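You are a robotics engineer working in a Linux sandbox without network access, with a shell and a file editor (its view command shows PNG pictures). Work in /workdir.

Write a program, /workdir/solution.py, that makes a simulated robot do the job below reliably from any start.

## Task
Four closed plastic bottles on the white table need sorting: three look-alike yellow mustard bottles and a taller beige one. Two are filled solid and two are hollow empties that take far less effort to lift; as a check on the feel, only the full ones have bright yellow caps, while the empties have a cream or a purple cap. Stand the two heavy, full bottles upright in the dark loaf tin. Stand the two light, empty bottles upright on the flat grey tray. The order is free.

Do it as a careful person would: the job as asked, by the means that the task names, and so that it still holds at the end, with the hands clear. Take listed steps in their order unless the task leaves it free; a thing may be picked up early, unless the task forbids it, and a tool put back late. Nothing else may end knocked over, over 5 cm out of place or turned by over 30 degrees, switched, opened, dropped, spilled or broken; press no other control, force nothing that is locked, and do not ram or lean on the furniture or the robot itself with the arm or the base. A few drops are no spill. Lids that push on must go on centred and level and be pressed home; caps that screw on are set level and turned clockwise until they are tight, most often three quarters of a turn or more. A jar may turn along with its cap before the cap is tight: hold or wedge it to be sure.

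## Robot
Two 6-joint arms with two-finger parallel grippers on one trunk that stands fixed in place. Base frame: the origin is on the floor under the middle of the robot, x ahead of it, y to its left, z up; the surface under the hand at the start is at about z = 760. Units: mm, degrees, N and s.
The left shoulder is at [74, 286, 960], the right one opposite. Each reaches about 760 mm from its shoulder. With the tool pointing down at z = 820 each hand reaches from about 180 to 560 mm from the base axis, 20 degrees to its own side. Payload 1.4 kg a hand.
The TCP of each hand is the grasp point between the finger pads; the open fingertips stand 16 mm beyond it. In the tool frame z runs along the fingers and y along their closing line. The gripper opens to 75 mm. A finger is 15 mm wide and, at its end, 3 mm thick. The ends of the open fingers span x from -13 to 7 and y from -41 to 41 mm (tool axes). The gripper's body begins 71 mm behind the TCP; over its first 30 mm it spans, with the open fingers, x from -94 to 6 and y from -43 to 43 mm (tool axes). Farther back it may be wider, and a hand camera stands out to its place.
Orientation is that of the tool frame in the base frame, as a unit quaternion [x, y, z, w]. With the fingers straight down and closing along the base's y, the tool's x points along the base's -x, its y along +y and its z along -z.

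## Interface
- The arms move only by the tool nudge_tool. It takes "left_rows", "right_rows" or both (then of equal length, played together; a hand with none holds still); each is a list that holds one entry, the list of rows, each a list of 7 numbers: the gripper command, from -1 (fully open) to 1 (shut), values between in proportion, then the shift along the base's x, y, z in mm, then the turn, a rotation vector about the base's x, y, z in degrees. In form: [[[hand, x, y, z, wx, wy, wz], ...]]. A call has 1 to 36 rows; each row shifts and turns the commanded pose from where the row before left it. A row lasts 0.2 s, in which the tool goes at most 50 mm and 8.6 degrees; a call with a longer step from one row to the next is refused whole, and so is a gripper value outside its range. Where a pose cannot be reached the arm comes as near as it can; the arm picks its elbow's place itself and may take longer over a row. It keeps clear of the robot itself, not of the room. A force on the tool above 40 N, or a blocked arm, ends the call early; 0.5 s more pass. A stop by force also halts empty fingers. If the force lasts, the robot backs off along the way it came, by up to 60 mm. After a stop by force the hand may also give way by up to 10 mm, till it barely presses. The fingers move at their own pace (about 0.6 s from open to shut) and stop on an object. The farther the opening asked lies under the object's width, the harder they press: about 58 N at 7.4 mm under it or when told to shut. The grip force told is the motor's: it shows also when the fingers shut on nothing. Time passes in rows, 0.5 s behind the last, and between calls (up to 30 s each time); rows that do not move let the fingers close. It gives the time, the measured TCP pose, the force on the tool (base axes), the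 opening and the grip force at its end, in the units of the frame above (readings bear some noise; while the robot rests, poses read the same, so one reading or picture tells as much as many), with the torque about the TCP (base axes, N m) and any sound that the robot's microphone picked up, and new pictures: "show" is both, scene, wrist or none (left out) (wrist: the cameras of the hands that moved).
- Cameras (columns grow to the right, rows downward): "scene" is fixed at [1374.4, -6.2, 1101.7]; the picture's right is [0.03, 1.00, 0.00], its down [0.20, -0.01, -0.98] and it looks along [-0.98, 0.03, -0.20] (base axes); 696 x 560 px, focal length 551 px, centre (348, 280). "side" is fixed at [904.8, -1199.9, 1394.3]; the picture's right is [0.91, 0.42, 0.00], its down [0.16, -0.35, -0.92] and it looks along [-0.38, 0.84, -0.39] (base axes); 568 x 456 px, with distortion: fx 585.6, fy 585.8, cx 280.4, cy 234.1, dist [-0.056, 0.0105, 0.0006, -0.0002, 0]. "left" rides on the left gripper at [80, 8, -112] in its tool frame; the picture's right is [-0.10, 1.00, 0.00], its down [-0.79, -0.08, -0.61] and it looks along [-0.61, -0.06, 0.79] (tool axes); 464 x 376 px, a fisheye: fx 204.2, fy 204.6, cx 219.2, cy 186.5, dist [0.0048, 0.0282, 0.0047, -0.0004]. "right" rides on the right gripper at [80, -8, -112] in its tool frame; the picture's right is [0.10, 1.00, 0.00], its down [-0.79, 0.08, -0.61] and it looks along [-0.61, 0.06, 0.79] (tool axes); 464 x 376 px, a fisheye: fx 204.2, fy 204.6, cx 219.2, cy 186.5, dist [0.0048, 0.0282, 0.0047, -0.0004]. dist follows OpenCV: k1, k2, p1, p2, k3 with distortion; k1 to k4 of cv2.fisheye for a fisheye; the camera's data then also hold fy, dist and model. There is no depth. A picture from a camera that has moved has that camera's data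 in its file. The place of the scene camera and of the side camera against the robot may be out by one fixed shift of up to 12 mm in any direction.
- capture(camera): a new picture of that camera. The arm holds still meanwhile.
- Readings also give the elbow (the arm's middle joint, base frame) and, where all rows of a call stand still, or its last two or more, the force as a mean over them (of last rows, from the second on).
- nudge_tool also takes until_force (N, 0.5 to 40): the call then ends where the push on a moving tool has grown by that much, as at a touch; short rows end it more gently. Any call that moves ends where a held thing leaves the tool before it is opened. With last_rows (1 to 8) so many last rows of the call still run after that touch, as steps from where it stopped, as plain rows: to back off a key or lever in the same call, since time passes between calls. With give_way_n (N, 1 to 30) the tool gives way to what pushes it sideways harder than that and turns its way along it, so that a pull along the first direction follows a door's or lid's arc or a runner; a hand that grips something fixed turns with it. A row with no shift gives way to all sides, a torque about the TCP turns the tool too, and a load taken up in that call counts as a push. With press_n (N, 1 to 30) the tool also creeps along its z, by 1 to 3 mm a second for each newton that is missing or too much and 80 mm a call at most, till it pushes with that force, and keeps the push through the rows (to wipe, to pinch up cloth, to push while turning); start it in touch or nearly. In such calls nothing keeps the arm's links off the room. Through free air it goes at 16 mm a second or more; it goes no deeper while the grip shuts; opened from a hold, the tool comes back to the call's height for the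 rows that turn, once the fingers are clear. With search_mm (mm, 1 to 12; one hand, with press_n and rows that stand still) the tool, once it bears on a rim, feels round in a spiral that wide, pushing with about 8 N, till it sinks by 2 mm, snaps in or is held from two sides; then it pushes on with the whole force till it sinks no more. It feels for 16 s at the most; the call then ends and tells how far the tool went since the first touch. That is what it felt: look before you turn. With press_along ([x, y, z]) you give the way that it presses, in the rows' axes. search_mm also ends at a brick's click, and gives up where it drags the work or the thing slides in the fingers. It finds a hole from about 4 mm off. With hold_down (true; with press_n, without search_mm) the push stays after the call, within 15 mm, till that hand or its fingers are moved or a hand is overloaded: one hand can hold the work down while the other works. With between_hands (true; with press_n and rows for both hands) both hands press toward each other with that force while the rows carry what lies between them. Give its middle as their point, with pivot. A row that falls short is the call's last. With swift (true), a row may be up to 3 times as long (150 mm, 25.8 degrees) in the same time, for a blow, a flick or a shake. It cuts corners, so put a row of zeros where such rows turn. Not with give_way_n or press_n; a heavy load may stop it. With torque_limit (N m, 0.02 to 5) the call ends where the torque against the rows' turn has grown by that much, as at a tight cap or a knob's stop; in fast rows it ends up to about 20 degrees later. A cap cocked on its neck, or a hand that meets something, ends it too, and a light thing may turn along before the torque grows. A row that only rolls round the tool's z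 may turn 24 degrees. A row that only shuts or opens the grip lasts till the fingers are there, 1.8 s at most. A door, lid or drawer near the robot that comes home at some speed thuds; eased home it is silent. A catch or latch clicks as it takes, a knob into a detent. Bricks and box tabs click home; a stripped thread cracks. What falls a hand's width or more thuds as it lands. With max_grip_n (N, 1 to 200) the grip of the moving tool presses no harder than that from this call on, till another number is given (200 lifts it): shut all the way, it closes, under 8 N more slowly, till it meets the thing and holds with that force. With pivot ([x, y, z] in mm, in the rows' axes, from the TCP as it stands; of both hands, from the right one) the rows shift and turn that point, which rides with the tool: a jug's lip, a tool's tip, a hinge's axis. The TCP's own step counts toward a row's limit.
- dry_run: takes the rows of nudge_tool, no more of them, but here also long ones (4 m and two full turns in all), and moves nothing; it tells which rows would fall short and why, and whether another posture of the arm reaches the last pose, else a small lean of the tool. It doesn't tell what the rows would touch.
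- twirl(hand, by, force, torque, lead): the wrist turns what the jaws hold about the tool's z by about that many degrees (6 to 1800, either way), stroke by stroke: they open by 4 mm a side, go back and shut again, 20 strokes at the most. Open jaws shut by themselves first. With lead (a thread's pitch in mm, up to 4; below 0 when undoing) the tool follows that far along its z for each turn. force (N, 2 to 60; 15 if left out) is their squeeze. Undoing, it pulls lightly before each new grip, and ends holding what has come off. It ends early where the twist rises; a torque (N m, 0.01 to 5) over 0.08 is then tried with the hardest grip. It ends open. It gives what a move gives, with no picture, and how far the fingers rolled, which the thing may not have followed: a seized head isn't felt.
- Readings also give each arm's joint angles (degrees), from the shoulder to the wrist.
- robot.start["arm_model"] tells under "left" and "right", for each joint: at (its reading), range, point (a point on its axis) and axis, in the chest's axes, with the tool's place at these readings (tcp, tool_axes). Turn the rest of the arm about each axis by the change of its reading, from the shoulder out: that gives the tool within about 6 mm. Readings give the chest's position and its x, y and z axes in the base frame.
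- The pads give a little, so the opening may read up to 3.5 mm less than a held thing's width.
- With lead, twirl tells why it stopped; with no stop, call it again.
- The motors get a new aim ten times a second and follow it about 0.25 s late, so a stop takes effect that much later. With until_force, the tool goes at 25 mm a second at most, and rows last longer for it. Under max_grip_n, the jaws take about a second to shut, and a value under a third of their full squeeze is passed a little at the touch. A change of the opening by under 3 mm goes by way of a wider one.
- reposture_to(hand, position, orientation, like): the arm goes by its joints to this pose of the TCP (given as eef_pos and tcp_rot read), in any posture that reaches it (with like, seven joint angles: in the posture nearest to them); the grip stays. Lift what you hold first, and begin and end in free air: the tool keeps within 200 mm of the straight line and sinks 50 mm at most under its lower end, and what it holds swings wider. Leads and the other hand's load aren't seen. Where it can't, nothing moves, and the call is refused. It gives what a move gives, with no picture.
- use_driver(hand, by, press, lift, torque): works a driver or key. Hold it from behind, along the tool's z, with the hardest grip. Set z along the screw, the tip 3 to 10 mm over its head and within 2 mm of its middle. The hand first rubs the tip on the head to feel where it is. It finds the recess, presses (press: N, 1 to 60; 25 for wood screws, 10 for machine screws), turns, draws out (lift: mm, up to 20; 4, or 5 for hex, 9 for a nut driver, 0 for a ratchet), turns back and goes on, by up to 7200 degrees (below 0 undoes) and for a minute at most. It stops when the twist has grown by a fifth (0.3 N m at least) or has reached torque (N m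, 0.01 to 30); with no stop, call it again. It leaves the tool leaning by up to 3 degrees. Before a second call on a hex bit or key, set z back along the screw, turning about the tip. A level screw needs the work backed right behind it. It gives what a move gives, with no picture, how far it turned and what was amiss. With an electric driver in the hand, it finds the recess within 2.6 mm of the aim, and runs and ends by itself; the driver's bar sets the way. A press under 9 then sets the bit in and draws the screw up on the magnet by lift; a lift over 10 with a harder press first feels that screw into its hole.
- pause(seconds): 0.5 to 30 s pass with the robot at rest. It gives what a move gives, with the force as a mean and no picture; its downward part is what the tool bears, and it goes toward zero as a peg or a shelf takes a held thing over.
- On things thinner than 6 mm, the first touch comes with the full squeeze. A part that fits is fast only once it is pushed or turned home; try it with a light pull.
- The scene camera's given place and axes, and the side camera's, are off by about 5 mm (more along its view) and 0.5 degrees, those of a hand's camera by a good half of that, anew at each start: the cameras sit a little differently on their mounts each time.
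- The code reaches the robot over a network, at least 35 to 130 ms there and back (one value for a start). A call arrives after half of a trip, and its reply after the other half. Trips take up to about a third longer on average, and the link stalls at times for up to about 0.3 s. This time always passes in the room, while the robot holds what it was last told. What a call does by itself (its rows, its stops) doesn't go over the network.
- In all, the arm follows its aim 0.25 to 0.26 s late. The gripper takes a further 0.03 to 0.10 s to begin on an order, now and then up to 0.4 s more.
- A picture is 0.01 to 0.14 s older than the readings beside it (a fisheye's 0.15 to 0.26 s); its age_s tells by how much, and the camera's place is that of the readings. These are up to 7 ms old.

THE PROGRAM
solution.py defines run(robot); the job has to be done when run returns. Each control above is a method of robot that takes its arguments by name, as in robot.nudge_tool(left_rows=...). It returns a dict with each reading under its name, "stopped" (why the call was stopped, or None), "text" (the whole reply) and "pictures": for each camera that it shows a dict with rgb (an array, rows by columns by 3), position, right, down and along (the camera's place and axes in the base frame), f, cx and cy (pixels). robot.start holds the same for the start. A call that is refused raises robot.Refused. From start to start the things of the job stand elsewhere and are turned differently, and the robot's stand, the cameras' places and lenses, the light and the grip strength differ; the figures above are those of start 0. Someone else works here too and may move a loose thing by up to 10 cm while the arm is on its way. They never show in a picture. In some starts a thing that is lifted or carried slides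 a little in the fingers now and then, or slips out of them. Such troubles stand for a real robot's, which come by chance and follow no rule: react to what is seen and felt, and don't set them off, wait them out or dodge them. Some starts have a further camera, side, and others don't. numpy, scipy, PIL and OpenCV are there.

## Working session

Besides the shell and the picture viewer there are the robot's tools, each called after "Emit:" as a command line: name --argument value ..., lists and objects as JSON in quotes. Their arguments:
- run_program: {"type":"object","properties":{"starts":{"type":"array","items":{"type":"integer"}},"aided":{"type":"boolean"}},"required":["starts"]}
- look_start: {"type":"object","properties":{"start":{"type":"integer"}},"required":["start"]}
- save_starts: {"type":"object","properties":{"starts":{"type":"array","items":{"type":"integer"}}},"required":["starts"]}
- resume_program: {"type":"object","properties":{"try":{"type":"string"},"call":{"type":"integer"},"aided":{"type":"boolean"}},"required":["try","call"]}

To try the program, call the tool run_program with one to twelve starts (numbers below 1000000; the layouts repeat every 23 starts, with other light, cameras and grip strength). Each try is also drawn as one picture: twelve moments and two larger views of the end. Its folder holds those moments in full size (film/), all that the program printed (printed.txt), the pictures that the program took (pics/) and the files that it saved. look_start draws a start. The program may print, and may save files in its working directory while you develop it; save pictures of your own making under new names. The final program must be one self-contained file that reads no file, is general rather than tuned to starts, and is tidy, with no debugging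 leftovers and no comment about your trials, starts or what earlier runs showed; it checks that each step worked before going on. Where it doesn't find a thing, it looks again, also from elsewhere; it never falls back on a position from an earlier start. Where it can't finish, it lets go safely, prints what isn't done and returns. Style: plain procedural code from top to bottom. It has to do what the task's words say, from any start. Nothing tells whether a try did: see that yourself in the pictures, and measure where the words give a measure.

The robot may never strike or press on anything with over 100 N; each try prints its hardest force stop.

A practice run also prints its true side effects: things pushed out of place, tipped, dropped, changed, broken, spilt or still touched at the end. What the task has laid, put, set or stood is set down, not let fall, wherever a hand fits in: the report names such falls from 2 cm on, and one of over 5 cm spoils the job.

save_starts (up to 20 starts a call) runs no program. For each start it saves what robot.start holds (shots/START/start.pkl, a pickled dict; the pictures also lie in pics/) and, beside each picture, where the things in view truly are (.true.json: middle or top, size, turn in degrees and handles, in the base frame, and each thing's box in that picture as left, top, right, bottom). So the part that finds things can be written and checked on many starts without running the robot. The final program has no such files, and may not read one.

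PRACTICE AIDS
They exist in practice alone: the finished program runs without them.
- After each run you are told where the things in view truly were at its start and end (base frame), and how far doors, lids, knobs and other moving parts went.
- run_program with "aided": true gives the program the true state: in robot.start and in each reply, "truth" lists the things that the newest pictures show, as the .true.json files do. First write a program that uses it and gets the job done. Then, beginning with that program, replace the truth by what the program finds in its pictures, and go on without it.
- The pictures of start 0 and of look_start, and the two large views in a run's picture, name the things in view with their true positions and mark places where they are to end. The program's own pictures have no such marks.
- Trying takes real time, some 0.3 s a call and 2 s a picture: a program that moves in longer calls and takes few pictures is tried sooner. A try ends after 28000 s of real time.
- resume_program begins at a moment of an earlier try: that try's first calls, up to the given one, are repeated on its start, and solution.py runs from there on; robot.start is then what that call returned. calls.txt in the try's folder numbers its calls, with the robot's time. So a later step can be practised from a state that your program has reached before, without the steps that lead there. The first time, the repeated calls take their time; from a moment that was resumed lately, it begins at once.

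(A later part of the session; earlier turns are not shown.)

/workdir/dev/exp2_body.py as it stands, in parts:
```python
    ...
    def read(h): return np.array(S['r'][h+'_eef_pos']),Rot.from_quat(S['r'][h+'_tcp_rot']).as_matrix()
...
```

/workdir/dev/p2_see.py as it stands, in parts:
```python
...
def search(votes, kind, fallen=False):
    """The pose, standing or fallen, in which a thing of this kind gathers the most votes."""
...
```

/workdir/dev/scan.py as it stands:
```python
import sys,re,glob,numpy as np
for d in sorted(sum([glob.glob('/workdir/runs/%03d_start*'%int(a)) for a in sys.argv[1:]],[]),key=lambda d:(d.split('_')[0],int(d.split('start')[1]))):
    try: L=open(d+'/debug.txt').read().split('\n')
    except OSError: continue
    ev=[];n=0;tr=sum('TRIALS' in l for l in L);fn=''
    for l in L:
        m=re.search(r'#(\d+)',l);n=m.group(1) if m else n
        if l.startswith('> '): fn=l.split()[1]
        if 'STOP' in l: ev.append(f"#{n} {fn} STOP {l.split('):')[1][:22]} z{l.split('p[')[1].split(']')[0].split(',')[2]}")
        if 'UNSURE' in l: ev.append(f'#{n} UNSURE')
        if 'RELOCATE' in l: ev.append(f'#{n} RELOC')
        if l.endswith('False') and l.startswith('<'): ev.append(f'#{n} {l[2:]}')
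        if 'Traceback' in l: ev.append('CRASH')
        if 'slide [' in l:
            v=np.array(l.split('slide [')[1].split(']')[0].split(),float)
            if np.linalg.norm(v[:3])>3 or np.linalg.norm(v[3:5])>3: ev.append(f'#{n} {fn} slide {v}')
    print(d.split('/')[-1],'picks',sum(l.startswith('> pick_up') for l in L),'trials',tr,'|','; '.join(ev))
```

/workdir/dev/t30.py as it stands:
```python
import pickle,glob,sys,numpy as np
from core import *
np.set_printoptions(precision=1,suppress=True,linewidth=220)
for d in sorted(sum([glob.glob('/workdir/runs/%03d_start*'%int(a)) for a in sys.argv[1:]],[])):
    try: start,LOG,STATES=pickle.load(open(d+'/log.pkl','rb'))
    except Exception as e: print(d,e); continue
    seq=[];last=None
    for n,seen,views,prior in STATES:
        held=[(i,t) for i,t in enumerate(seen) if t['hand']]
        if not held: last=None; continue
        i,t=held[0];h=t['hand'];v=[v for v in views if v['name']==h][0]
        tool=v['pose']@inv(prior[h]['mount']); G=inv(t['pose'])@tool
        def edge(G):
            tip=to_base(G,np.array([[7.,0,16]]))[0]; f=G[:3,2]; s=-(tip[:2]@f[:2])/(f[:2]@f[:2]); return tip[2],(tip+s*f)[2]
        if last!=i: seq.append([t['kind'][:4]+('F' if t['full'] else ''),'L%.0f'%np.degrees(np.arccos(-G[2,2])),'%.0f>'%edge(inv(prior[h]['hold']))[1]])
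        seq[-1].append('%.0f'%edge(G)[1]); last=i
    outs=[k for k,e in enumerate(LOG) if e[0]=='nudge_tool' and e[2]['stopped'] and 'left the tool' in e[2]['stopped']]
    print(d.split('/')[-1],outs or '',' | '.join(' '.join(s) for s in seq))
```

Emit:
run_program --starts '[22,33,205,209,23,14,8,3,17,9,18,1]' --aided true

```text
start 22: the program ran to its end; ended at 471 s after 320 calls; force stops 0; side effects: none; picture: runs/014_start22/film.png
truly, at the start (base frame, mm): cleanser bottle middle [461.0, 48.0, 881.0], turned 148.0 degrees; object tray middle [633.0, -242.0, 771.0], turned 176.0 degrees; mild mustard bottle middle [547.0, 151.0, 840.0], turned 176.0 degrees; loaf tin top [667.0, 423.0, 764.0], turned -92.0 degrees; mustard bottle middle [478.0, 259.0, 840.0], turned -128.0 degrees; honey mustard bottle middle [624.0, 14.0, 840.0], turned 3.0 degrees; cleanser cap middle [461.0, 48.0, 995.0], turned 148.0 degrees; nozzle cap middle [478.0, 259.0, 929.0], turned -128.0 degrees; nozzle cap middle [547.0, 151.0, 929.0], turned 176.0 degrees; nozzle cap middle [624.0, 14.0, 929.0], turned 3.0 degrees
truly, at the end (base frame, mm): cleanser bottle middle [742.0, -268.0, 885.0], turned 102.0 degrees; object tray middle [633.0, -242.0, 771.0], turned 176.0 degrees; mild mustard bottle middle [667.0, 369.0, 844.0], turned -125.0 degrees; mustard bottle middle [661.0, 476.0, 844.0], turned -89.0 degrees; honey mustard bottle middle [587.0, -235.0, 844.0], turned 50.0 degrees; nozzle cap middle [587.0, -235.0, 933.0], turned 50.0 degrees; nozzle cap middle [667.0, 369.0, 933.0], turned -125.0 degrees; nozzle cap middle [661.0, 476.0, 933.0], turned -89.0 degrees; cleanser cap middle [742.0, -268.0, 999.0], turned 102.0 degrees
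truly, parts that move: scale power button slides from 0 (shut) to 2 (open) mm: -0 at the start, -0 to -0 on the way, -0 at the end; kitchen scale tare button slides from 0 (shut) to 2 (open) mm: -0 at the start, -0 to -0 on the way, -0 at the end

start 33: the program ran to its end; ended at 471 s after 316 calls; force stops 0; side effects: none; picture: runs/014_start33/film.png
truly, at the start (base frame, mm): cleanser bottle middle [412.0, -5.0, 881.0], turned -89.0 degrees; object tray middle [528.0, -292.0, 771.0], turned 108.0 degrees; mild mustard bottle middle [334.0, 139.0, 840.0], turned -60.0 degrees; loaf tin top [435.0, 410.0, 764.0], turned -125.0 degrees; mustard bottle middle [531.0, 195.0, 840.0], turned -59.0 degrees; honey mustard bottle middle [668.0, 83.0, 840.0], turned -136.0 degrees; nozzle cap middle [334.0, 139.0, 929.0], turned -60.0 degrees; cleanser cap middle [412.0, -5.0, 995.0], turned -89.0 degrees; nozzle cap middle [531.0, 195.0, 929.0], turned -59.0 degrees; loaf tin middle [435.0, 410.0, 795.0], turned -125.0 degrees; nozzle cap middle [668.0, 83.0, 929.0], turned -136.0 degrees
truly, at the end (base frame, mm): cleanser bottle middle [578.0, -367.0, 885.0], turned -159.0 degrees; object tray middle [528.0, -292.0, 771.0], turned 108.0 degrees; mild mustard bottle middle [412.0, 365.0, 844.0], turned 56.0 degrees; loaf tin top [435.0, 410.0, 764.0], turned -125.0 degrees; mustard bottle middle [468.0, 453.0, 844.0], turned 20.0 degrees; honey mustard bottle middle [489.0, -223.0, 844.0], turned -164.0 degrees; nozzle cap middle [412.0, 365.0, 933.0], turned 56.0 degrees; nozzle cap middle [468.0, 453.0, 933.0], turned 20.0 degrees; cleanser cap middle [578.0, -367.0, 999.0], turned -159.0 degrees; nozzle cap middle [489.0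, -223.0, 933.0], turned -164.0 degrees; loaf tin middle [435.0, 410.0, 795.0], turned -125.0 degrees
truly, parts that move: scale power button slides from 0 (shut) to 2 (open) mm: -0 at the start, -0 to -0 on the way, -0 at the end; kitchen scale tare button slides from 0 (shut) to 2 (open) mm: -0 at the start, -0 to -0 on the way, -0 at the end

start 205: the program ran to its end; ended at 545 s after 351 calls; force stops 0; side effects: none; picture: runs/014_start205/film.png
truly, at the start (base frame, mm): cleanser bottle middle [550.0, -70.0, 881.0], turned 42.0 degrees; object tray middle [544.0, -399.0, 771.0], turned -28.0 degrees; mild mustard bottle middle [377.0, 20.0, 840.0], turned -72.0 degrees; loaf tin top [498.0, 333.0, 764.0], turned 178.0 degrees; mustard bottle middle [661.0, 95.0, 840.0], turned -165.0 degrees; honey mustard bottle middle [724.0, -60.0, 840.0], turned 19.0 degrees; nozzle cap middle [377.0, 20.0, 929.0], turned -72.0 degrees; cleanser cap middle [550.0, -70.0, 995.0], turned 42.0 degrees; nozzle cap middle [661.0, 95.0, 929.0], turned -165.0 degrees; loaf tin middle [498.0, 333.0, 795.0], turned 178.0 degrees; nozzle cap middle [724.0, -60.0, 929.0], turned 19.0 degrees
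truly, at the end (base frame, mm): cleanser bottle middle [599.0, -452.0, 885.0], turned 38.0 degrees; object tray middle [544.0, -399.0, 771.0], turned -28.0 degrees; mild mustard bottle middle [548.0, 330.0, 844.0], turned 25.0 degrees; loaf tin top [498.0, 333.0, 764.0], turned 178.0 degrees; mustard bottle middle [444.0, 336.0, 844.0], turned 140.0 degrees; honey mustard bottle middle [492.0, -361.0, 844.0], turned 42.0 degrees; nozzle cap middle [444.0, 336.0, 933.0], turned 140.0 degrees; nozzle cap middle [492.0, -361.0, 933.0], turned 42.0 degrees; nozzle cap middle [548.0, 330.0, 933.0], turned 25.0 degrees; cleanser cap middle [599.0, -452.0, 999.0], turned 38.0 degrees; loaf tin middle [498.0, 333.0, 795.0], turned 178.0 degrees
truly, parts that move: scale power button slides from 0 (shut) to 2 (open) mm: -0 at the start, -0 to -0 on the way, -0 at the end; kitchen scale tare button slides from 0 (shut) to 2 (open) mm: -0 at the start, -0 to -0 on the way, -0 at the end
A bottle has slipped out of the left hand.

start 209: the program ran to its end; ended at 433 s after 290 calls; force stops 0; side effects: none; picture: runs/014_start209/film.png
truly, at the start (base frame, mm): cleanser bottle middle [407.0, 2.0, 881.0], turned -109.0 degrees; object tray middle [536.0, -329.0, 771.0], turned 23.0 degrees; mild mustard bottle middle [428.0, 158.0, 840.0], turned -117.0 degrees; loaf tin top [561.0, 367.0, 764.0], turned 38.0 degrees; mustard bottle middle [633.0, 148.0, 840.0], turned 34.0 degrees; honey mustard bottle middle [608.0, -16.0, 840.0], turned 170.0 degrees; nozzle cap middle [428.0, 158.0, 929.0], turned -117.0 degrees; cleanser cap middle [407.0, 2.0, 995.0], turned -109.0 degrees; nozzle cap middle [633.0, 148.0, 929.0], turned 34.0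 degrees; nozzle cap middle [608.0, -16.0, 929.0], turned 170.0 degrees; loaf tin middle [561.0, 367.0, 795.0], turned 38.0 degrees
truly, at the end (base frame, mm): cleanser bottle middle [614.0, -342.0, 885.0], turned -157.0 degrees; object tray middle [536.0, -329.0, 771.0], turned 23.0 degrees; mild mustard bottle middle [524.0, 335.0, 844.0], turned -116.0 degrees; mustard bottle middle [607.0, 399.0, 844.0], turned -3.0 degrees; honey mustard bottle middle [459.0, -348.0, 844.0], turned 113.0 degrees; nozzle cap middle [459.0, -348.0, 933.0], turned 113.0 degrees; nozzle cap middle [524.0, 335.0, 933.0], turned -116.0 degrees; cleanser cap middle [614.0, -342.0, 999.0], turned -157.0 degrees; nozzle cap middle [607.0, 399.0, 933.0], turned -3.0 degrees; loaf tin middle [561.0, 367.0, 795.0], turned 38.0 degrees
truly, parts that move: kitchen scale tare button slides from 0 (shut) to 2 (open) mm: -0 at the start, -0 to -0 on the way, -0 at the end; scale power button slides from 0 (shut) to 2 (open) mm: -0 at the start, -0 to -0 on the way, -0 at the end

start 23: the program ran to its end; ended at 401 s after 262 calls; force stops 0; side effects: none; picture: runs/014_start23/film.png
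truly, at the start (base frame, mm): cleanser bottle middle [281.0, -74.0, 881.0], turned -57.0 degrees; object tray middle [529.0, -347.0, 771.0], turned -17.0 degrees; mild mustard bottle middle [360.0, 168.0, 840.0], turned 4.0 degrees; loaf tin top [464.0, 378.0, 764.0], turned -26.0 degrees; mustard bottle middle [466.0, -5.0, 840.0], turned 39.0 degrees; honey mustard bottle middle [656.0, -37.0, 840.0], turned -67.0 degrees; cleanser cap middle [281.0, -74.0, 995.0], turned -57.0 degrees; nozzle cap middle [360.0, 168.0, 929.0], turned 4.0 degrees; nozzle cap middle [466.0, -5.0, 929.0], turned 39.0 degrees; loaf tin middle [464.0, 378.0, 795.0], turned -26.0 degrees; nozzle cap middle [656.0, -37.0, 929.0], turned -67.0 degrees
truly, at the end (base frame, mm): cleanser bottle middle [604.0, -390.0, 885.0], turned -112.0 degrees; object tray middle [529.0, -347.0, 771.0], turned -17.0 degrees; mild mustard bottle middle [515.0, 354.0, 844.0], turned 3.0 degrees; loaf tin top [464.0, 378.0, 764.0], turned -26.0 degrees; mustard bottle middle [420.0, 399.0, 844.0], turned -1.0 degrees; honey mustard bottle middle [475.0, -324.0, 844.0], turned -138.0 degrees; nozzle cap middle [420.0, 399.0, 933.0], turned -1.0 degrees; nozzle cap middle [475.0, -324.0, 933.0], turned -138.0 degrees; nozzle cap middle [515.0, 354.0, 933.0], turned 3.0 degrees; cleanser cap middle [604.0, -390.0, 999.0], turned -112.0 degrees; loaf tin middle [464.0, 378.0, 795.0], turned -26.0 degrees
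truly, parts that move: kitchen scale tare button slides from 0 (shut) to 2 (open) mm: -0 at the start, -0 to -0 on the way, -0 at the end

start 14: the program ran to its end; ended at 593 s after 446 calls; force stops 0; side effects: none; picture: runs/014_start14/film.png
truly, at the start (base frame, mm): cleanser bottle middle [432.0, -81.0, 881.0], turned -154.0 degrees; object tray middle [522.0, -435.0, 771.0], turned 82.0 degrees; mild mustard bottle middle [386.0, 58.0, 840.0], turned 61.0 degrees; mustard bottle middle [616.0, 172.0, 840.0], turned -27.0 degrees; honey mustard bottle middle [750.0, -82.0, 840.0], turned 21.0 degrees; nozzle cap middle [386.0, 58.0, 929.0], turned 61.0 degrees; cleanser cap middle [432.0, -81.0, 995.0], turned -154.0 degrees; nozzle cap middle [616.0, 172.0, 929.0], turned -27.0 degrees
truly, at the end (base frame, mm): cleanser bottle middle [526.0, -516.0, 885.0], turned 173.0 degrees; object tray middle [522.0, -435.0, 771.0], turned 82.0 degrees; mild mustard bottle middle [529.0, 325.0, 844.0], turned 113.0 degrees; loaf tin top [534.0, 376.0, 764.0], turned 90.0 degrees; mustard bottle middle [539.0, 428.0, 844.0], turned -54.0 degrees; honey mustard bottle middle [550.0, -377.0, 844.0], turned -49.0 degrees; cleanser cap middle [526.0, -516.0, 999.0], turned 173.0 degrees; nozzle cap middle [529.0, 325.0, 933.0], turned 113.0 degrees; nozzle cap middle [539.0, 428.0, 933.0], turned -54.0 degrees; nozzle cap middle [550.0, -377.0, 933.0], turned -49.0 degrees; loaf tin middle [534.0, 376.0, 795.0], turned 90.0 degrees

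start 8: the program ran to its end; ended at 463 s after 308 calls; force stops 0; side effects: none; picture: runs/014_start8/film.png
truly, at the start (base frame, mm): cleanser bottle middle [409.0, -32.0, 881.0], turned -10.0 degrees; object tray middle [504.0, -441.0, 771.0], turned 21.0 degrees; mild mustard bottle middle [405.0, 130.0, 840.0], turned 76.0 degrees; loaf tin top [514.0, 362.0, 764.0], turned -60.0 degrees; mustard bottle middle [531.0, 134.0, 840.0], turned 39.0 degrees; honey mustard bottle middle [648.0, -81.0, 840.0], turned -38.0 degrees; cleanser cap middle [409.0, -32.0, 995.0], turned -10.0 degrees; nozzle cap middle [405.0, 130.0, 929.0], turned 76.0 degrees; nozzle cap middle [531.0, 134.0, 929.0], turned 39.0 degrees; nozzle cap middle [648.0, -81.0, 929.0], turned -38.0 degrees; loaf tin middle [514.0, 362.0, 795.0], turned -60.0 degrees
truly, at the end (base frame, mm): cleanser bottle middle [594.0, -432.0, 885.0], turned -71.0 degrees; object tray middle [504.0, -441.0, 771.0], turned 21.0 degrees; mild mustard bottle middle [543.0, 314.0, 844.0], turned 159.0 degrees; loaf tin top [514.0, 362.0, 764.0], turned -60.0 degrees; mustard bottle middle [481.0, 405.0, 844.0], turned -26.0 degrees; honey mustard bottle middle [447.0, -466.0, 844.0], turned -44.0 degrees; nozzle cap middle [481.0, 405.0, 933.0], turned -26.0 degrees; nozzle cap middle [447.0, -466.0, 933.0], turned -44.0 degrees; cleanser cap middle [594.0, -432.0, 999.0], turned -71.0 degrees; nozzle cap middle [543.0, 314.0, 933.0], turned 159.0 degrees; loaf tin middle [514.0, 362.0, 795.0], turned -60.0 degrees
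truly, parts that move: kitchen scale tare button slides from 0 (shut) to 2 (open) mm: -0 at the start, -0 to -0 on the way, -0 at the end; scale power button slides from 0 (shut) to 2 (open) mm: -0 at the start, -0 to -0 on the way, -0 at the end

start 3: the program ran to its end; ended at 433 s after 284 calls; force stops 0; side effects: none; picture: runs/014_start3/film.png
truly, at the start (base frame, mm): cleanser bottle middle [483.0, 56.0, 881.0], turned -143.0 degrees; object tray middle [487.0, -322.0, 771.0], turned 90.0 degrees; mild mustard bottle middle [380.0, 140.0, 840.0], turned -93.0 degrees; loaf tin top [491.0, 390.0, 764.0], turned 29.0 degrees; mustard bottle middle [498.0, 193.0, 840.0], turned 83.0 degrees; honey mustard bottle middle [657.0, 93.0, 840.0], turned 58.0 degrees; nozzle cap middle [380.0, 140.0, 929.0], turned -93.0 degrees; cleanser cap middle [483.0, 56.0, 995.0], turned -143.0 degrees; nozzle cap middle [498.0, 193.0, 929.0], turned 83.0 degrees; loaf tin middle [491.0, 390.0, 795.0], turned 29.0 degrees; nozzle cap middle [657.0, 93.0, 929.0], turned 58.0 degrees
truly, at the end (base frame, mm): cleanser bottle middle [512.0, -409.0, 885.0], turned 179.0 degrees; object tray middle [487.0, -322.0, 771.0], turned 90.0 degrees; mild mustard bottle middle [536.0, 423.0, 844.0], turned 27.0 degrees; loaf tin top [491.0, 390.0, 764.0], turned 29.0 degrees; mustard bottle middle [447.0, 366.0, 844.0], turned -180.0 degrees; honey mustard bottle middle [470.0, -239.0, 844.0], turned 10.0 degrees; cleanser cap middle [512.0, -409.0, 999.0], turned 179.0 degrees; nozzle cap middle [447.0, 366.0, 933.0], turned -180.0 degrees; nozzle cap middle [470.0, -239.0, 933.0], turned 10.0 degrees; nozzle cap middle [536.0, 423.0, 933.0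], turned 27.0 degrees; loaf tin middle [491.0, 390.0, 795.0], turned 29.0 degrees
truly, parts that move: scale power button slides from 0 (shut) to 2 (open) mm: -0 at the start, -0 to -0 on the way, -0 at the end; kitchen scale tare button slides from 0 (shut) to 2 (open) mm: -0 at the start, -0 to -0 on the way, -0 at the end

start 17: the program ran to its end; ended at 459 s after 304 calls; force stops 0; side effects: none; picture: runs/014_start17/film.png
truly, at the start (base frame, mm): cleanser bottle middle [409.0, -1.0, 881.0], turned -67.0 degrees; object tray middle [465.0, -385.0, 771.0], turned 97.0 degrees; mild mustard bottle middle [410.0, 162.0, 840.0], turned 89.0 degrees; loaf tin top [500.0, 414.0, 764.0], turned 173.0 degrees; mustard bottle middle [540.0, 217.0, 840.0], turned -99.0 degrees; honey mustard bottle middle [676.0, 98.0, 840.0], turned -68.0 degrees; nozzle cap middle [410.0, 162.0, 929.0], turned 89.0 degrees; cleanser cap middle [409.0, -1.0, 995.0], turned -67.0 degrees; nozzle cap middle [540.0, 217.0, 929.0], turned -99.0 degrees; nozzle cap middle [676.0, 98.0, 929.0], turned -68.0 degrees; loaf tin middle [500.0, 414.0, 795.0], turned 173.0 degrees
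truly, at the end (base frame, mm): cleanser bottle middle [496.0, -466.0, 885.0], turned -169.0 degrees; object tray middle [465.0, -385.0, 771.0], turned 97.0 degrees; mild mustard bottle middle [564.0, 411.0, 844.0], turned -157.0 degrees; loaf tin top [501.0, 414.0, 764.0], turned 173.0 degrees; mustard bottle middle [454.0, 419.0, 844.0], turned -30.0 degrees; honey mustard bottle middle [396.0, -309.0, 844.0], turned -78.0 degrees; cleanser cap middle [496.0, -466.0, 999.0], turned -169.0 degrees; nozzle cap middle [396.0, -309.0, 933.0], turned -78.0 degrees; nozzle cap middle [454.0, 419.0, 933.0], turned -30.0 degrees; nozzle cap middle [564.0, 411.0, 933.0], turned -157.0 degrees; loaf tin middle [501.0, 414.0, 795.0], turned 173.0 degrees
truly, parts that move: scale power button slides from 0 (shut) to 2 (open) mm: -0 at the start, -0 to -0 on the way, -0 at the end; kitchen scale tare button slides from 0 (shut) to 2 (open) mm: -0 at the start, -0 to -0 on the way, -0 at the end

start 9: the program ran to its end; ended at 568 s after 399 calls; force stops 0; side effects: none; picture: runs/014_start9/film.png
truly, at the start (base frame, mm): cleanser bottle middle [470.0, 10.0, 881.0], turned -147.0 degrees; object tray middle [613.0, -245.0, 771.0], turned -95.0 degrees; mild mustard bottle middle [527.0, 209.0, 840.0], turned -141.0 degrees; loaf tin top [417.0, 435.0, 764.0], turned -76.0 degrees; mustard bottle middle [661.0, 344.0, 840.0], turned -16.0 degrees; honey mustard bottle middle [706.0, 115.0, 840.0], turned -63.0 degrees; cleanser cap middle [470.0, 10.0, 995.0], turned -147.0 degrees; nozzle cap middle [527.0, 209.0, 929.0], turned -141.0 degrees; loaf tin middle [417.0, 435.0, 795.0], turned -76.0 degrees; nozzle cap middle [706.0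, 115.0, 929.0], turned -63.0 degrees; nozzle cap middle [661.0, 344.0, 929.0], turned -16.0 degrees
truly, at the end (base frame, mm): cleanser bottle middle [627.0, -329.0, 885.0], turned 175.0 degrees; object tray middle [613.0, -245.0, 771.0], turned -95.0 degrees; mild mustard bottle middle [399.0, 487.0, 844.0], turned -105.0 degrees; loaf tin top [418.0, 437.0, 764.0], turned -76.0 degrees; mustard bottle middle [437.0, 394.0, 844.0], turned 77.0 degrees; honey mustard bottle middle [574.0, -171.0, 844.0], turned -93.0 degrees; nozzle cap middle [437.0, 394.0, 933.0], turned 77.0 degrees; nozzle cap middle [399.0, 487.0, 933.0], turned -105.0 degrees; cleanser cap middle [627.0, -329.0, 999.0], turned 175.0 degrees; loaf tin middle [418.0, 437.0, 795.0], turned -76.0 degrees; nozzle cap middle [574.0, -170.0, 933.0], turned -93.0 degrees
truly, parts that move: kitchen scale tare button slides from 0 (shut) to 2 (open) mm: -0 at the start, -0 to -0 on the way, -0 at the end

start 18: the program ran to its end; ended at 461 s after 302 calls; force stops 0; side effects: none; picture: runs/014_start18/film.png
truly, at the start (base frame, mm): cleanser bottle middle [497.0, -28.0, 881.0], turned -61.0 degrees; object tray middle [488.0, -355.0, 771.0], turned -118.0 degrees; mild mustard bottle middle [379.0, 91.0, 840.0], turned 155.0 degrees; loaf tin top [425.0, 305.0, 764.0], turned 82.0 degrees; mustard bottle middle [625.0, 84.0, 840.0], turned 32.0 degrees; honey mustard bottle middle [782.0, -47.0, 840.0], turned -117.0 degrees; nozzle cap middle [379.0, 91.0, 929.0], turned 155.0 degrees; cleanser cap middle [497.0, -28.0, 995.0], turned -61.0 degrees; loaf tin middle [425.0, 305.0, 795.0], turned 82.0 degrees; nozzle cap middle [625.0, 84.0, 929.0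], turned 32.0 degrees
truly, at the end (base frame, mm): cleanser bottle middle [499.0, -442.0, 885.0], turned -118.0 degrees; object tray middle [488.0, -355.0, 771.0], turned -118.0 degrees; mild mustard bottle middle [436.0, 357.0, 844.0], turned -132.0 degrees; loaf tin top [425.0, 305.0, 764.0], turned 82.0 degrees; mustard bottle middle [418.0, 252.0, 844.0], turned 56.0 degrees; honey mustard bottle middle [545.0, -297.0, 844.0], turned 175.0 degrees; cleanser cap middle [499.0, -442.0, 999.0], turned -118.0 degrees; nozzle cap middle [436.0, 357.0, 933.0], turned -132.0 degrees; nozzle cap middle [418.0, 252.0, 933.0], turned 56.0 degrees; nozzle cap middle [545.0, -297.0, 933.0], turned 175.0 degrees; loaf tin middle [425.0, 305.0, 795.0], turned 82.0 degrees
truly, parts that move: scale power button slides from 0 (shut) to 2 (open) mm: -0 at the start, -0 to -0 on the way, -0 at the end; kitchen scale tare button slides from 0 (shut) to 2 (open) mm: -0 at the start, -0 to -0 on the way, -0 at the end

start 1: the program ran to its end; ended at 453 s after 313 calls; force stops 0; side effects: none; picture: runs/014_start1/film.png
truly, at the start (base frame, mm): cleanser bottle middle [512.0, -30.0, 881.0], turned 144.0 degrees; object tray middle [603.0, -414.0, 771.0], turned 87.0 degrees; mild mustard bottle middle [424.0, 190.0, 840.0], turned 87.0 degrees; loaf tin top [623.0, 352.0, 764.0], turned 174.0 degrees; mustard bottle middle [679.0, 85.0, 840.0], turned 8.0 degrees; honey mustard bottle middle [663.0, -32.0, 840.0], turned -127.0 degrees; nozzle cap middle [424.0, 190.0, 929.0], turned 87.0 degrees; cleanser cap middle [512.0, -30.0, 995.0], turned 144.0 degrees; nozzle cap middle [663.0, -32.0, 929.0], turned -127.0 degrees; nozzle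 cap middle [679.0, 85.0, 929.0], turned 8.0 degrees
truly, at the end (base frame, mm): cleanser bottle middle [646.0, -487.0, 885.0], turned 87.0 degrees; object tray middle [603.0, -414.0, 771.0], turned 87.0 degrees; mild mustard bottle middle [682.0, 339.0, 844.0], turned 174.0 degrees; loaf tin top [624.0, 352.0, 764.0], turned 174.0 degrees; mustard bottle middle [584.0, 357.0, 844.0], turned -8.0 degrees; honey mustard bottle middle [597.0, -341.0, 844.0], turned -160.0 degrees; nozzle cap middle [584.0, 357.0, 933.0], turned -8.0 degrees; nozzle cap middle [597.0, -341.0, 933.0], turned -160.0 degrees; cleanser cap middle [646.0, -487.0, 999.0], turned 87.0 degrees; nozzle cap middle [682.0, 339.0, 933.0], turned 174.0 degrees; loaf tin middle [624.0, 352.0, 795.0], turned 174.0 degrees
truly, parts that move: kitchen scale tare button slides from 0 (shut) to 2 (open) mm: -0 at the start, -0 to -0 on the way, -0 at the end; scale power button slides from 0 (shut) to 2 (open) mm: -0 at the start, -0 to -0 on the way, -0 at the end
```

```bash
cd /workdir/dev; python3 scan.py 14; python3 t30.py 14
```

```text
014_start1 picks 4 trials 0 | #207 set_down slide [ 1.3  0.1 -3.2  0.2  1.6  0.1]; #232 set_down slide [ 2.2  0.  -3.4 -0.1  2.   0. ]
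014_start3 picks 4 trials 0 | #183 home_in slide [ 0.1  4.8 -0.5 -1.2  0.1  1.2]
014_start8 picks 4 trials 0 | #74 set_down slide [ 3.6 -0.2 -5.   0.2  1.5  0.1]
014_start9 picks 4 trials 7 | #142 set_down slide [ 2.1 -0.1 -3.   0.3  1.6  0.3]; #152 set_down slide [ 1.5  0.1 -2.9  0.1  1.5  0.1]; #162 set_down slide [ 3.6  0.1 -4.9  0.1  3.   0.2]; #163 RELOC; #167 set_down slide [ 11.2   0.4 -10.7   0.7   9.2   1. ]; #167 set_down False; #172 RELOC; #176 lift slide [-11.7  -0.1  21.8   0.9 -12.6   0.7]; #277 home_in slide [ 2.5  1.7 -3.1 -0.8  1.6  0.6]; #302 set_down slide [ 2.9  0.2 -4.4 -0.1  2.4 -0.1]; #312 set_down slide [ 1.8  0.  -2.6  0.1  1.5 -0.1]
014_start14 picks 4 trials 2 | #176 set_down False; #185 lift slide [ 0.  -0.   4.8  0.1 -1.3  0.2]; #242 set_down False; #251 lift slide [-0.4  0.1  6.  -0.2 -1.9 -0. ]; #286 set_down slide [ 1.9 -0.3 -2.4  0.2  1.4 -0.1]
014_start17 picks 4 trials 1 | #157 set_down slide [ 2.3  0.1 -2.8 -0.1  1.9 -0.1]; #162 set_down slide [ 5.1  0.1 -5.3 -0.   3.7 -0.1]
014_start18 picks 4 trials 0 | #53 home_in slide [-3.6  0.   2.6 -0.3 -1.  -0.1]
014_start22 picks 4 trials 1 | #275 RELOC; #279 home_in slide [11.8 -0.5  4.6  6.  -1.2  2.9]
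014_start23 picks 4 trials 0 | #191 set_down slide [ 0.6 -3.1 -0.3  0.6  0.3 -0.9]
014_start33 picks 4 trials 2 | #79 set_down slide [ 3.1 -0.1 -4.2 -0.3  1.3 -0.3]; #125 RELOC; #129 home_in slide [ 4.2 -1.7  3.7 -0.9 -1.  -3.1]; #198 home_in slide [ 1.7  3.5  0.1 -2.1  0.3  0.4]; #214 RELOC; #218 home_in slide [ 6.1 -4.2  2.7 -0.7  0.4 -6. ]
014_start205 picks 5 trials 2 | #189 lift STOP  the held thing left t z 952.9; #189 lift False; #248 home_in slide [ 4.8 -0.2  1.6  0.4 -0.3  0.1]
014_start209 picks 4 trials 0 | #278 set_down slide [ 1.8  2.1 -1.9 -0.4  0.9  0.7]
014_start1  tall L63 223> 223 223 224 223 223 223 | must L68 103> 103 104 103 103 | mustF L51 106> 105 105 105 104 103 102 102 102 102 102 102 | mustF L68 100> 100 100 99 100 100 100
014_start14  tall L51 224> 223 223 223 223 223 | mustF L48 106> 105 105 105 104 103 103 103 103 103 103 103 104 105 105 104 103 103 103 102 102 102 102 104 104 104 104 104 105 | must L74 101> 102 99 99 99 99 | mustF L47 157> 158 158 158 157 158 158 158
014_start17  tall L51 226> 225 225 224 224 | mustF L43 105> 105 105 105 104 104 104 104 104 104 104 105 | mustF L45 157> 157 157 157 156 156 157 | must L76 100> 99 97 97 97
014_start18  tall L51 222> 222 220 220 219 219 | mustF L38 105> 105 106 106 106 106 107 | mustF L67 101> 100 100 100 101 101 101 101 | must L88 152> 152 152 151 151 151
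014_start205 [188] mustF L45 103> 102 103 103 102 102 102 102 102 102 102 | tall L61 221> 222 221 221 221 | mustF L64 103> 102 107 109 109 110 110 | must L72 101> 101 99 98 99
014_start209  tall L55 223> 223 223 223 223 | must L63 101> 100 100 100 100 | mustF L59 106> 106 104 103 101 102 103 | mustF L44 158> 158 158 158 158 158 158
014_start22  tall L72 221> 221 222 222 222 222 221 221 221 221 | must L65 101> 101 100 99 99 100 | mustF L60 158> 159 159 159 159 159 159 | mustF L66 103> 102 116 116 116 116 116
014_start23  tall L51 221> 221 222 223 222 | mustF L38 105> 105 106 106 106 107 108 | mustF L49 157> 157 157 156 156 156 156 | must L63 156> 156 156 156 156
014_start3  tall L54 225> 225 224 224 224 | mustF L38 106> 105 106 106 106 106 107 | mustF L45 156> 156 156 156 156 157 157 | must L70 155> 155 155 155 155 155
014_start33  tall L53 224> 224 223 223 223 223 223 223 | mustF L40 105> 105 114 113 114 114 115 | mustF L37 106> 105 107 108 108 117 116 117 117 | must L69 154> 154 154 154 154 154 154
014_start8  tall L53 223> 222 221 221 221 221 221 221 | must L59 158> 158 158 158 158 | mustF L50 104> 104 105 104 104 105 105 105 105 | mustF L37 106> 106 105 105 105 105 105
014_start9  tall L59 224> 224 224 224 224 | mustF L47 105> 105 105 107 107 106 107 107 106 106 106 109 110 111 110 110 111 112 112 | mustF L52 104> 104 103 103 102 103 104 104 105 106 106 107 107 | must L74 155> 155 155 155 154 154 154
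```

```bash
cd /workdir/runs; python3 - <<'E'
import re
def show(s,a,b):
    L=open(f'014_start{s}/debug.txt').read().split('\n');n=0
    for l in L:
        m=re.search(r'#(\d+)',l);n=int(m.group(1)) if m else n
        if a<=n<=b:
            if 'look' in l: l=' '.join(w for w in l.split() if not w.startswith(('tray','tall','must(')))
            if 'TRUTH' in l: l='      '+' '.join(w for w in l.split() if w.startswith(('loaf','mild','musta')))
            print(l[:200])
print(9);show(9,118,178)
print(14);show(14,135,186)
E
```

```text
9
look #118 tin(421,437,0.0;105,0.0)106/146 mustF(407,486,94.1;-107,0.8)246/267 mustF(665,345,0.0;-15,0.0)166/187
         left 186/229 news [ 0.5  0.3 -1.2 -0.1  0.1 -0. ] tool [407.7 486.7 968.6  72.4  -0.2  46.7] slide [ 0.5  0.  -1.6  0.5  0.5  0.2]
      loaf([417,435,795],-76,0) mild([404,486,933],-109,1) musta([661,344,840],-16,0)
      #119 t202 l g1 n4 d[  0.6   0.5 -10.    0.9   0.1   0.3] p[402.2, 481.1, 963.4] F[2.37, -0.31, -1.89] op 53.5  
      #120 t203 l g1 n3 d[-1.4  0.1 -7.8  0.4  0.7  0.3] p[399.7, 480.3, 956.4] F[2.51, 0.42, -1.82] op 53.5  
look #124 tin(421,435,0.0;104,0.0)109/146 mustF(408,486,82.7;-107,1.0)245/274 mustF(665,345,0.0;-15,0.0)166/188
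         left 193/243 news [ 0.1  0.5 -0.6  0.2 -0.  -0. ] tool [407.1 486.7 958.4  72.4  -0.2  47.4] slide [ 1.6 -1.2  0.1  0.5  0.1 -0.4]
      loaf([417,435,795],-76,0) mild([403,486,921],-108,1) musta([661,344,840],-16,0)
      #125 t207 l g1 n6 d[  2.4   0.  -39.1   0.4   1.    0. ] p[400.4, 481.8, 919.8] F[-0.46, 0.89, -1.96] op 53.5  
      #126 t208 l g1 n3 d[ 0.8 -1.8 -2.  -0.1  0.  -0.3] p[401.5, 479.4, 917.4] F[-0.85, 0.22, -1.95] op 53.5  
look #130 tin(422,435,0.0;104,0.0)108/130 mustF(408,486,44.2;-107,0.6)225/265 mustF(665,345,0.0;-15,0.0)165/187
         left 169/216 news [-0.4 -0.3  0.6  0.  -0.1 -0. ] tool [408.7 485.7 919.7  72.2   0.7  47.9] slide [-0.  -0.1 -0.2  0.2 -0.2  0. ]
      loaf([417,435,795],-76,0) mild([404,486,882],-108,1) musta([661,344,840],-16,0)
      #131 t212 l g1 n5 d[  1.7   1.3 -28.8  -0.5   0.4  -0.2] p[403.7, 481.4, 889.2] F[0.36, -0.26, -1.87] op 53.5  
look #135 tin(422,436,0.0;104,0.0)116/147 mustF(410,486,17.2;-108,0.3)189/237 mustF(665,345,0.0;-15,0.0)165/186
         left 168/215 news [-0.7 -0.5  0.1 -0.1 -0.2 -0.3] tool [410.4 487.5 891.7  72.2   0.7  47.7] slide [-0.2 -0.3 -1.4  0.4  0.2  0.2]
      loaf([417,435,795],-76,0) mild([406,486,853],-108,1) musta([661,344,840],-16,0)
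< home_in True
> set_down  left [741s]
      #136 t216 l g1 n6 d[  0.2   0.  -13.4  -0.    0.    0. ] p[404.6, 481.1, 880.3] F[-0.04, -0.52, -0.98] op 53.5  
      #137 t217 l g1 n6 d[-11.8  -8.4 -18.7  -2.8   3.6  -0.9] p[405.3, 481.8, 879.1] F[-0.92, -0.03, 3.34] op 53.5  
      #138 t219 l g1 n5 d[ 0.   0.  -5.7  0.   0.   0. ] p[405.2, 483.0, 878.4] F[-0.49, -1.16, 7.04] op 53.5  
look #142 tin(422,436,0.0;104,0.0)117/147 mustF(412,487,8.2;-108,0.7)184/238 mustF(665,345,0.0;-15,0.0)165/186
         left 167/223 news [ 0.1  0.5  1.3  0.1 -0.1 -0.1] tool [412.1 489.7 882.2  72.    0.4  48.6] slide [ 2.1 -0.1 -3.   0.3  1.6  0.3]
      loaf([417,435,795],-76,0) mild([408,488,844],-108,0) musta([661,344,840],-16,0)
      #143 t223 l g1 n5 d[ 0.   0.  -6.7  0.   0.   0. ] p[405.5, 483.5, 878.1] F[-2.8, -2.41, 9.29] op 53.5  
look #147 tin(422,436,0.0;104,0.0)114/151 mustF(412,487,8.7;-109,0.5)189/235 mustF(665,345,0.0;-15,0.0)167/186
         left 168/217 news [ 0.   0.2  0.3  0.1 -0.  -0.1] tool [412.4 490.4 882.3  71.9   0.5  49.5] slide [ 0.9  0.1 -1.7  0.1  0.7  0.3]
      loaf([417,435,795],-76,0) mild([408,489,844],-108,0) musta([661,344,840],-16,0)
      #148 t226 l g1 n5 d[ 0.   0.  -7.4  0.   0.   0. ] p[408.9, 487.5, 877.5] F[-1.61, -2.88, 10.84] op 53.5  
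look #152 tin(422,436,0.0;104,0.0)115/149 mustF(416,492,9.1;-109,0.6)183/220 mustF(665,345,0.0;-15,0.0)163/186
         left 163/206 news [-0.   0.3  0.3  0.1  0.  -0.1] tool [415.7 494.8 882.2  72.    0.2  51.2] slide [ 1.5  0.1 -2.9  0.1  1.5  0.1]
      loaf([417,435,795],-76,0) mild([412,493,844],-108,0) musta([661,344,840],-16,0)
      #153 t230 l g1 n5 d[ 0.   0.  -7.8  0.   0.   0. ] p[409.9, 488.3, 877.2] F[-3.73, -4.51, 14.81] op 53.5  
look #157 tin(422,436,0.0;104,0.0)111/148 mustF(416,493,9.6;-109,0.5)180/220 mustF(665,345,0.0;-15,0.0)166/187
         left 158/202 news [ 0.1  0.4  0.4  0.1  0.1 -0.1] tool [416.7 496.  882.2  72.    0.4  52.1] slide [ 1.1  0.1 -2.2  0.1  1.2  0.1]
      loaf([417,435,795],-76,0) mild([412,494,844],-108,0) musta([661,344,840],-16,0)
      #158 t234 l g1 n5 d[ 0.   0.  -8.2  0.   0.   0. ] p[411.5, 491.4, 877.6] F[-4.84, -5.46, 17.47] op 53.5  
   TRIALS 2 {-1: 729, 3: 737} 
look #162 tin(423,436,0.0;104,0.0)114/145 mustF(416,493,10.5;-109,1.8)170/214 mustF(665,345,0.0;-15,0.0)164/187
         left 151/197 news [ 0.1  0.4  0.5  0.   0.  -0.1] tool [418.3 499.6 883.2  72.1   0.5  53.7] slide [ 3.6  0.1 -4.9  0.1  3.   0.2]
      loaf([418,436,795],-76,0) mild([414,497,845],-108,2) musta([661,344,840],-16,0)
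      #163 t239 l g1 n5 d[ 0.   0.  -8.2  0.   0.   0. ] p[415.0, 498.3, 878.8] F[-5.69, -4.9, 18.85] op 53.5  
   TRIALS 2 {-1: 721, 3: 739} RELOCATE
look #167 tin(423,436,0.0;104,0.0)155/202 mustF(416,491,8.7;-109,8.2)180/211 mustF(665,345,0.0;-15,0.0)166/187
         left 197/246 news [-0.5  0.1  0.4  0.1 -0.  -0.1] tool [421.3 506.8 885.   73.1   0.4  56.5] slide [ 11.2   0.4 -10.7   0.7   9.2   1. ]
      loaf([418,436,795],-76,0) mild([416,503,847],-107,6) musta([661,344,840],-16,0)
< set_down False
> lift  left [857s]
      #168 t244 l g1 n6 d[11.8  8.4 21.2  3.  -4.1  1.2] p[415.2, 500.0, 880.0] F[-4.6, -2.85, 11.6] op 53.5  
      #169 t247 l g1 n11 d[-2.1 -1.9 83.6 -0.6  0.5 -0.7] p[398.4, 479.1, 907.9] F[0.29, -0.6, -7.57] op 53.5  
      #170 t249 l g1 n9 d[15.7 19.2 58.6  8.1 -4.7  2.3] p[416.7, 497.4, 960.1] F[0.76, 0.47, -6.41] op 53.5  
      #171 t250 l g1 n3 d[-1.2  1.2  2.4  1.2 -0.5  0.4] p[419.0, 500.1, 967.6] F[5.49, 0.84, -3.59] op 53.5  
      #172 t251 l g1 n3 d[-3.4 -1.3 -5.9 -0.3  1.2 -0.1] p[416.4, 498.9, 964.8] F[4.78, 1.01, -3.16] op 53.5  
< lift True
   TRIALS 3 {-1: 751, 3: 774} RELOCATE
look #176 tin(422,440,0.0;104,0.0)107/137 mustF(425,513,90.4;-110,4.2)236/248 mustF(665,345,0.0;-15,0.0)165/186
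         left 174/198 news [ 0.2 -1.3 -1.8 -0.4  0.1 -0. ] tool [422.2 505.7 969.   73.1   0.2  56.3] slide [-11.7  -0.1  21.8   0.9 -12.6   0.7]
      loaf([418,436,795],-76,0) mild([419,509,929],-107,5) musta([661,344,840],-16,0)
> plan_spot  left tin(422,440,0.0;104,0.0) [886s]
< plan_spot [[ 52.9   0.    4.  148.    0.  180. ] 0.43]
> travel  left [409.6 492.2 974.9  75.2   0.   52.1] [890s]
      #177 t265 l g1 n5 d[-13.7 -13.2   4.2  -4.    1.2   1.7] p[397.8, 486.3, 965.6] F[-2.13, 0.24, -7.23] op 53.5  
< travel True
> home_in  left tin(422,440,0.0;104,0.0) [ 52.9   0.    4.  148.    0.  180. ] [92 80 40 12] [929s]
      #178 t266 l g1 n3 d[ 6.1 -0.6  6.4 -0.4 -1.8 -0.1] p[403.8, 485.8, 972.0] F[-0.42, 0.39, -7.31] op 53.5  
14
      #135 t211 l g1 n3 d[-1.9  0.6 -8.5 -0.   1.   0.1] p[534.3, 429.6, 924.3] F[-2.47, -0.2, -2.42] op 53.9  
look #139 tin(532,375,0.0;89,0.0)134/141 mustF(385,57,0.0;59,0.0)201/216 mustF(532,427,44.6;57,0.4)217/266
         left 165/210 news [-0.4 -0.  -0.3 -0.1 -0.  -0.1] tool [532.9 428.6 917.3  57.8  -0.1  47.9] slide [-0.3 -0.  -1.6  0.2  0.4  0.3]
      loaf([533,375,795],90,0) mild([386,58,840],61,0) musta([534,428,882],55,0)
      #140 t215 l g1 n5 d[  2.3  -0.2 -29.1   0.3  -0.1   0.4] p[535.8, 429.8, 895.1] F[0.55, 0.02, -2.13] op 53.9  
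look #144 tin(533,374,0.0;89,0.0)137/159 mustF(385,57,0.0;59,0.0)202/217 mustF(532,428,16.8;57,0.7)201/232
         left 167/207 news [-0.5  0.8  0.1  0.  -0.1 -0.1] tool [534.  429.6 888.3  58.1   0.3  48.2] slide [ 0.2 -0.4 -1.9  0.5  0.6  0.3]
      loaf([533,375,795],90,0) mild([386,58,840],61,0) musta([534,430,854],55,0)
< home_in True
> set_down  left [716s]
      #145 t219 l g1 n6 d[  0.5   0.1 -12.5  -0.    0.    0. ] p[536.7, 431.1, 885.3] F[2.37, -0.39, -0.66] op 53.9  
      #146 t220 l g1 n6 d[-16.8  -6.  -28.3  -1.9   5.7  -1. ] p[536.5, 431.3, 883.6] F[-1.56, 0.21, 2.16] op 53.9  
      #147 t222 l g1 n5 d[ 0.   0.  -3.9  0.   0.   0. ] p[536.5, 431.7, 883.4] F[0.24, -0.84, 3.72] op 53.9  
look #151 tin(532,374,0.0;89,0.0)127/153 mustF(385,57,0.0;60,0.0)199/216 mustF(533,429,7.3;57,1.1)190/222
         left 162/205 news [ 0.5  0.5  1.5 -0.1 -0.2 -0. ] tool [535.2 432.  878.1  58.2   0.   48.3] slide [ 0.3 -0.1 -1.5  0.2  0.5  0.2]
      loaf([533,375,795],90,0) mild([386,58,840],61,0) musta([536,430,844],55,0)
      #152 t226 l g1 n5 d[ 0.   0.  -5.5  0.   0.   0. ] p[536.9, 431.9, 882.9] F[0.44, -1.02, 6.7] op 53.9  
look #156 tin(532,373,0.0;89,0.0)127/153 mustF(385,57,0.0;60,0.0)198/214 mustF(533,429,7.8;56,1.0)194/227
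         left 165/211 news [-0.1  0.4  0.5  0.  -0.1 -0. ] tool [535.5 432.6 878.1  58.2  -0.   48.9] slide [ 0.4  0.1 -1.5  0.1  0.5  0.2]
      loaf([533,375,795],90,0) mild([386,58,840],61,0) musta([536,430,844],55,0)
      #157 t230 l g1 n5 d[ 0.   0.  -6.1  0.   0.   0. ] p[537.6, 432.8, 882.7] F[-0.89, -1.83, 7.56] op 53.9  
look #161 tin(533,374,0.0;89,0.0)123/146 mustF(385,57,0.0;60,0.0)201/216 mustF(534,431,8.0;56,0.8)199/232
         left 163/209 news [-0.   0.2  0.1 -0.  -0.1 -0.1] tool [536.3 433.8 877.9  58.4  -0.2  49.8] slide [ 0.8 -0.1 -1.5  0.3  0.7  0.3]
      loaf([533,375,795],90,0) mild([386,58,840],61,0) musta([537,431,844],55,0)
      #162 t234 l g1 n5 d[ 0.   0.  -6.5  0.   0.   0. ] p[538.7, 433.4, 882.0] F[-2.73, -2.14, 9.69] op 53.9  
look #166 tin(533,373,0.0;89,0.0)132/150 mustF(385,56,0.0;60,0.0)203/216 mustF(536,431,8.2;56,0.7)193/229
         left 169/212 news [ 0.   0.4  0.6  0.  -0.  -0. ] tool [537.5 434.9 877.8  58.5  -0.2  50.7] slide [ 0.8 -0.1 -1.5  0.3  0.8  0.2]
      loaf([533,375,795],90,0) mild([386,58,840],61,0) musta([539,432,844],56,0)
      #167 t238 l g1 n5 d[ 0.   0.  -6.7  0.   0.   0. ] p[541.0, 435.3, 881.5] F[-3.08, -2.61, 11.14] op 53.9  
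look #171 tin(533,373,0.0;89,0.0)135/148 mustF(385,56,0.0;60,0.0)202/216 mustF(538,434,8.4;56,0.6)197/237
         left 176/220 news [-0.   0.3  0.5  0.1 -0.1 -0. ] tool [539.9 437.1 877.8  58.6  -0.3  51.8] slide [ 1.  -0.  -1.7  0.1  0.9  0. ]
      loaf([533,375,795],90,0) mild([386,58,840],61,0) musta([541,434,844],56,0)
      #172 t241 l g1 n5 d[ 0.  0. -7.  0.  0.  0.] p[543.0, 436.8, 881.0] F[-4.79, -2.91, 13.24] op 53.9  
look #176 tin(533,374,0.0;89,0.0)143/155 mustF(385,56,0.0;60,0.0)199/214 mustF(541,436,8.6;56,0.6)188/220
         left 173/210 news [-0.1  0.2  0.6  0.1 -0.1 -0. ] tool [541.8 438.9 877.8  58.9  -0.4  52.9] slide [ 0.9 -0.1 -1.6  0.3  0.9  0.2]
      loaf([533,375,795],89,0) mild([386,58,840],61,0) musta([543,436,844],56,0)
< set_down False
> lift  left [819s]
      #177 t245 l g1 n6 d[16.7  6.  29.7  1.9 -5.9  1.1] p[543.7, 437.8, 883.0] F[-2.88, -2.92, 6.84] op 53.9  
      #178 t248 l g1 n11 d[-4.2 -1.5 82.5 -0.8  0.7 -0.2] p[531.4, 430.8, 917.1] F[0.23, -0.26, -7.71] op 53.9  
      #179 t250 l g1 n7 d[10.   5.5 51.1  3.8 -4.8  0.8] p[543.5, 435.7, 961.5] F[0.12, 0.1, -6.7] op 53.9  
      #180 t251 l g1 n3 d[-0.9  0.9  3.3  0.9 -0.1  0.6] p[544.3, 437.2, 967.7] F[0.97, 0.97, -6.12] op 53.9  
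      #181 t252 l g1 n3 d[-1.1 -0.5 -3.2 -0.3  0.4 -0.1] p[544.2, 437.3, 967.6] F[4.57, 0.55, -4.43] op 53.9  
< lift True
   TRIALS 2 {-1: 850, 5: 849} 
look #185 tin(533,376,0.0;89,0.0)150/161 mustF(385,56,0.0;60,0.0)203/215 mustF(544,439,87.9;56,0.9)249/279
         left 210/235 news [ 0.5 -0.7 -3.9 -0.3  0.6 -0.2] tool [543.5 438.9 960.   58.7  -0.2  52.7] slide [ 0.  -0.   4.8  0.1 -1.3  0.2]
      loaf([533,376,795],90,0) mild([386,58,840],61,0) musta([544,440,924],56,1)
> plan_spot  left tin(533,376,0.0;89,0.0) [847s]
< plan_spot [[  53.2   -0.     4.   -32.4    0.  -180. ] 0.38]
> travel  left [535.4 430.3 968.   59.7   0.   51.8] [852s]
      #186 t264 l g1 n5 d[-8.7 -8.9  6.4 -0.8  0.8  0.9] p[534.9, 428.5, 969.3] F[2.03, 1.31, -6.76] op 53.9  
< travel True
> home_in  left tin(533,376,0.0;89,0.0) [  53.2   -0.     4.   -32.4    0.  -180. ] [92 80 40 12] [890s]
```

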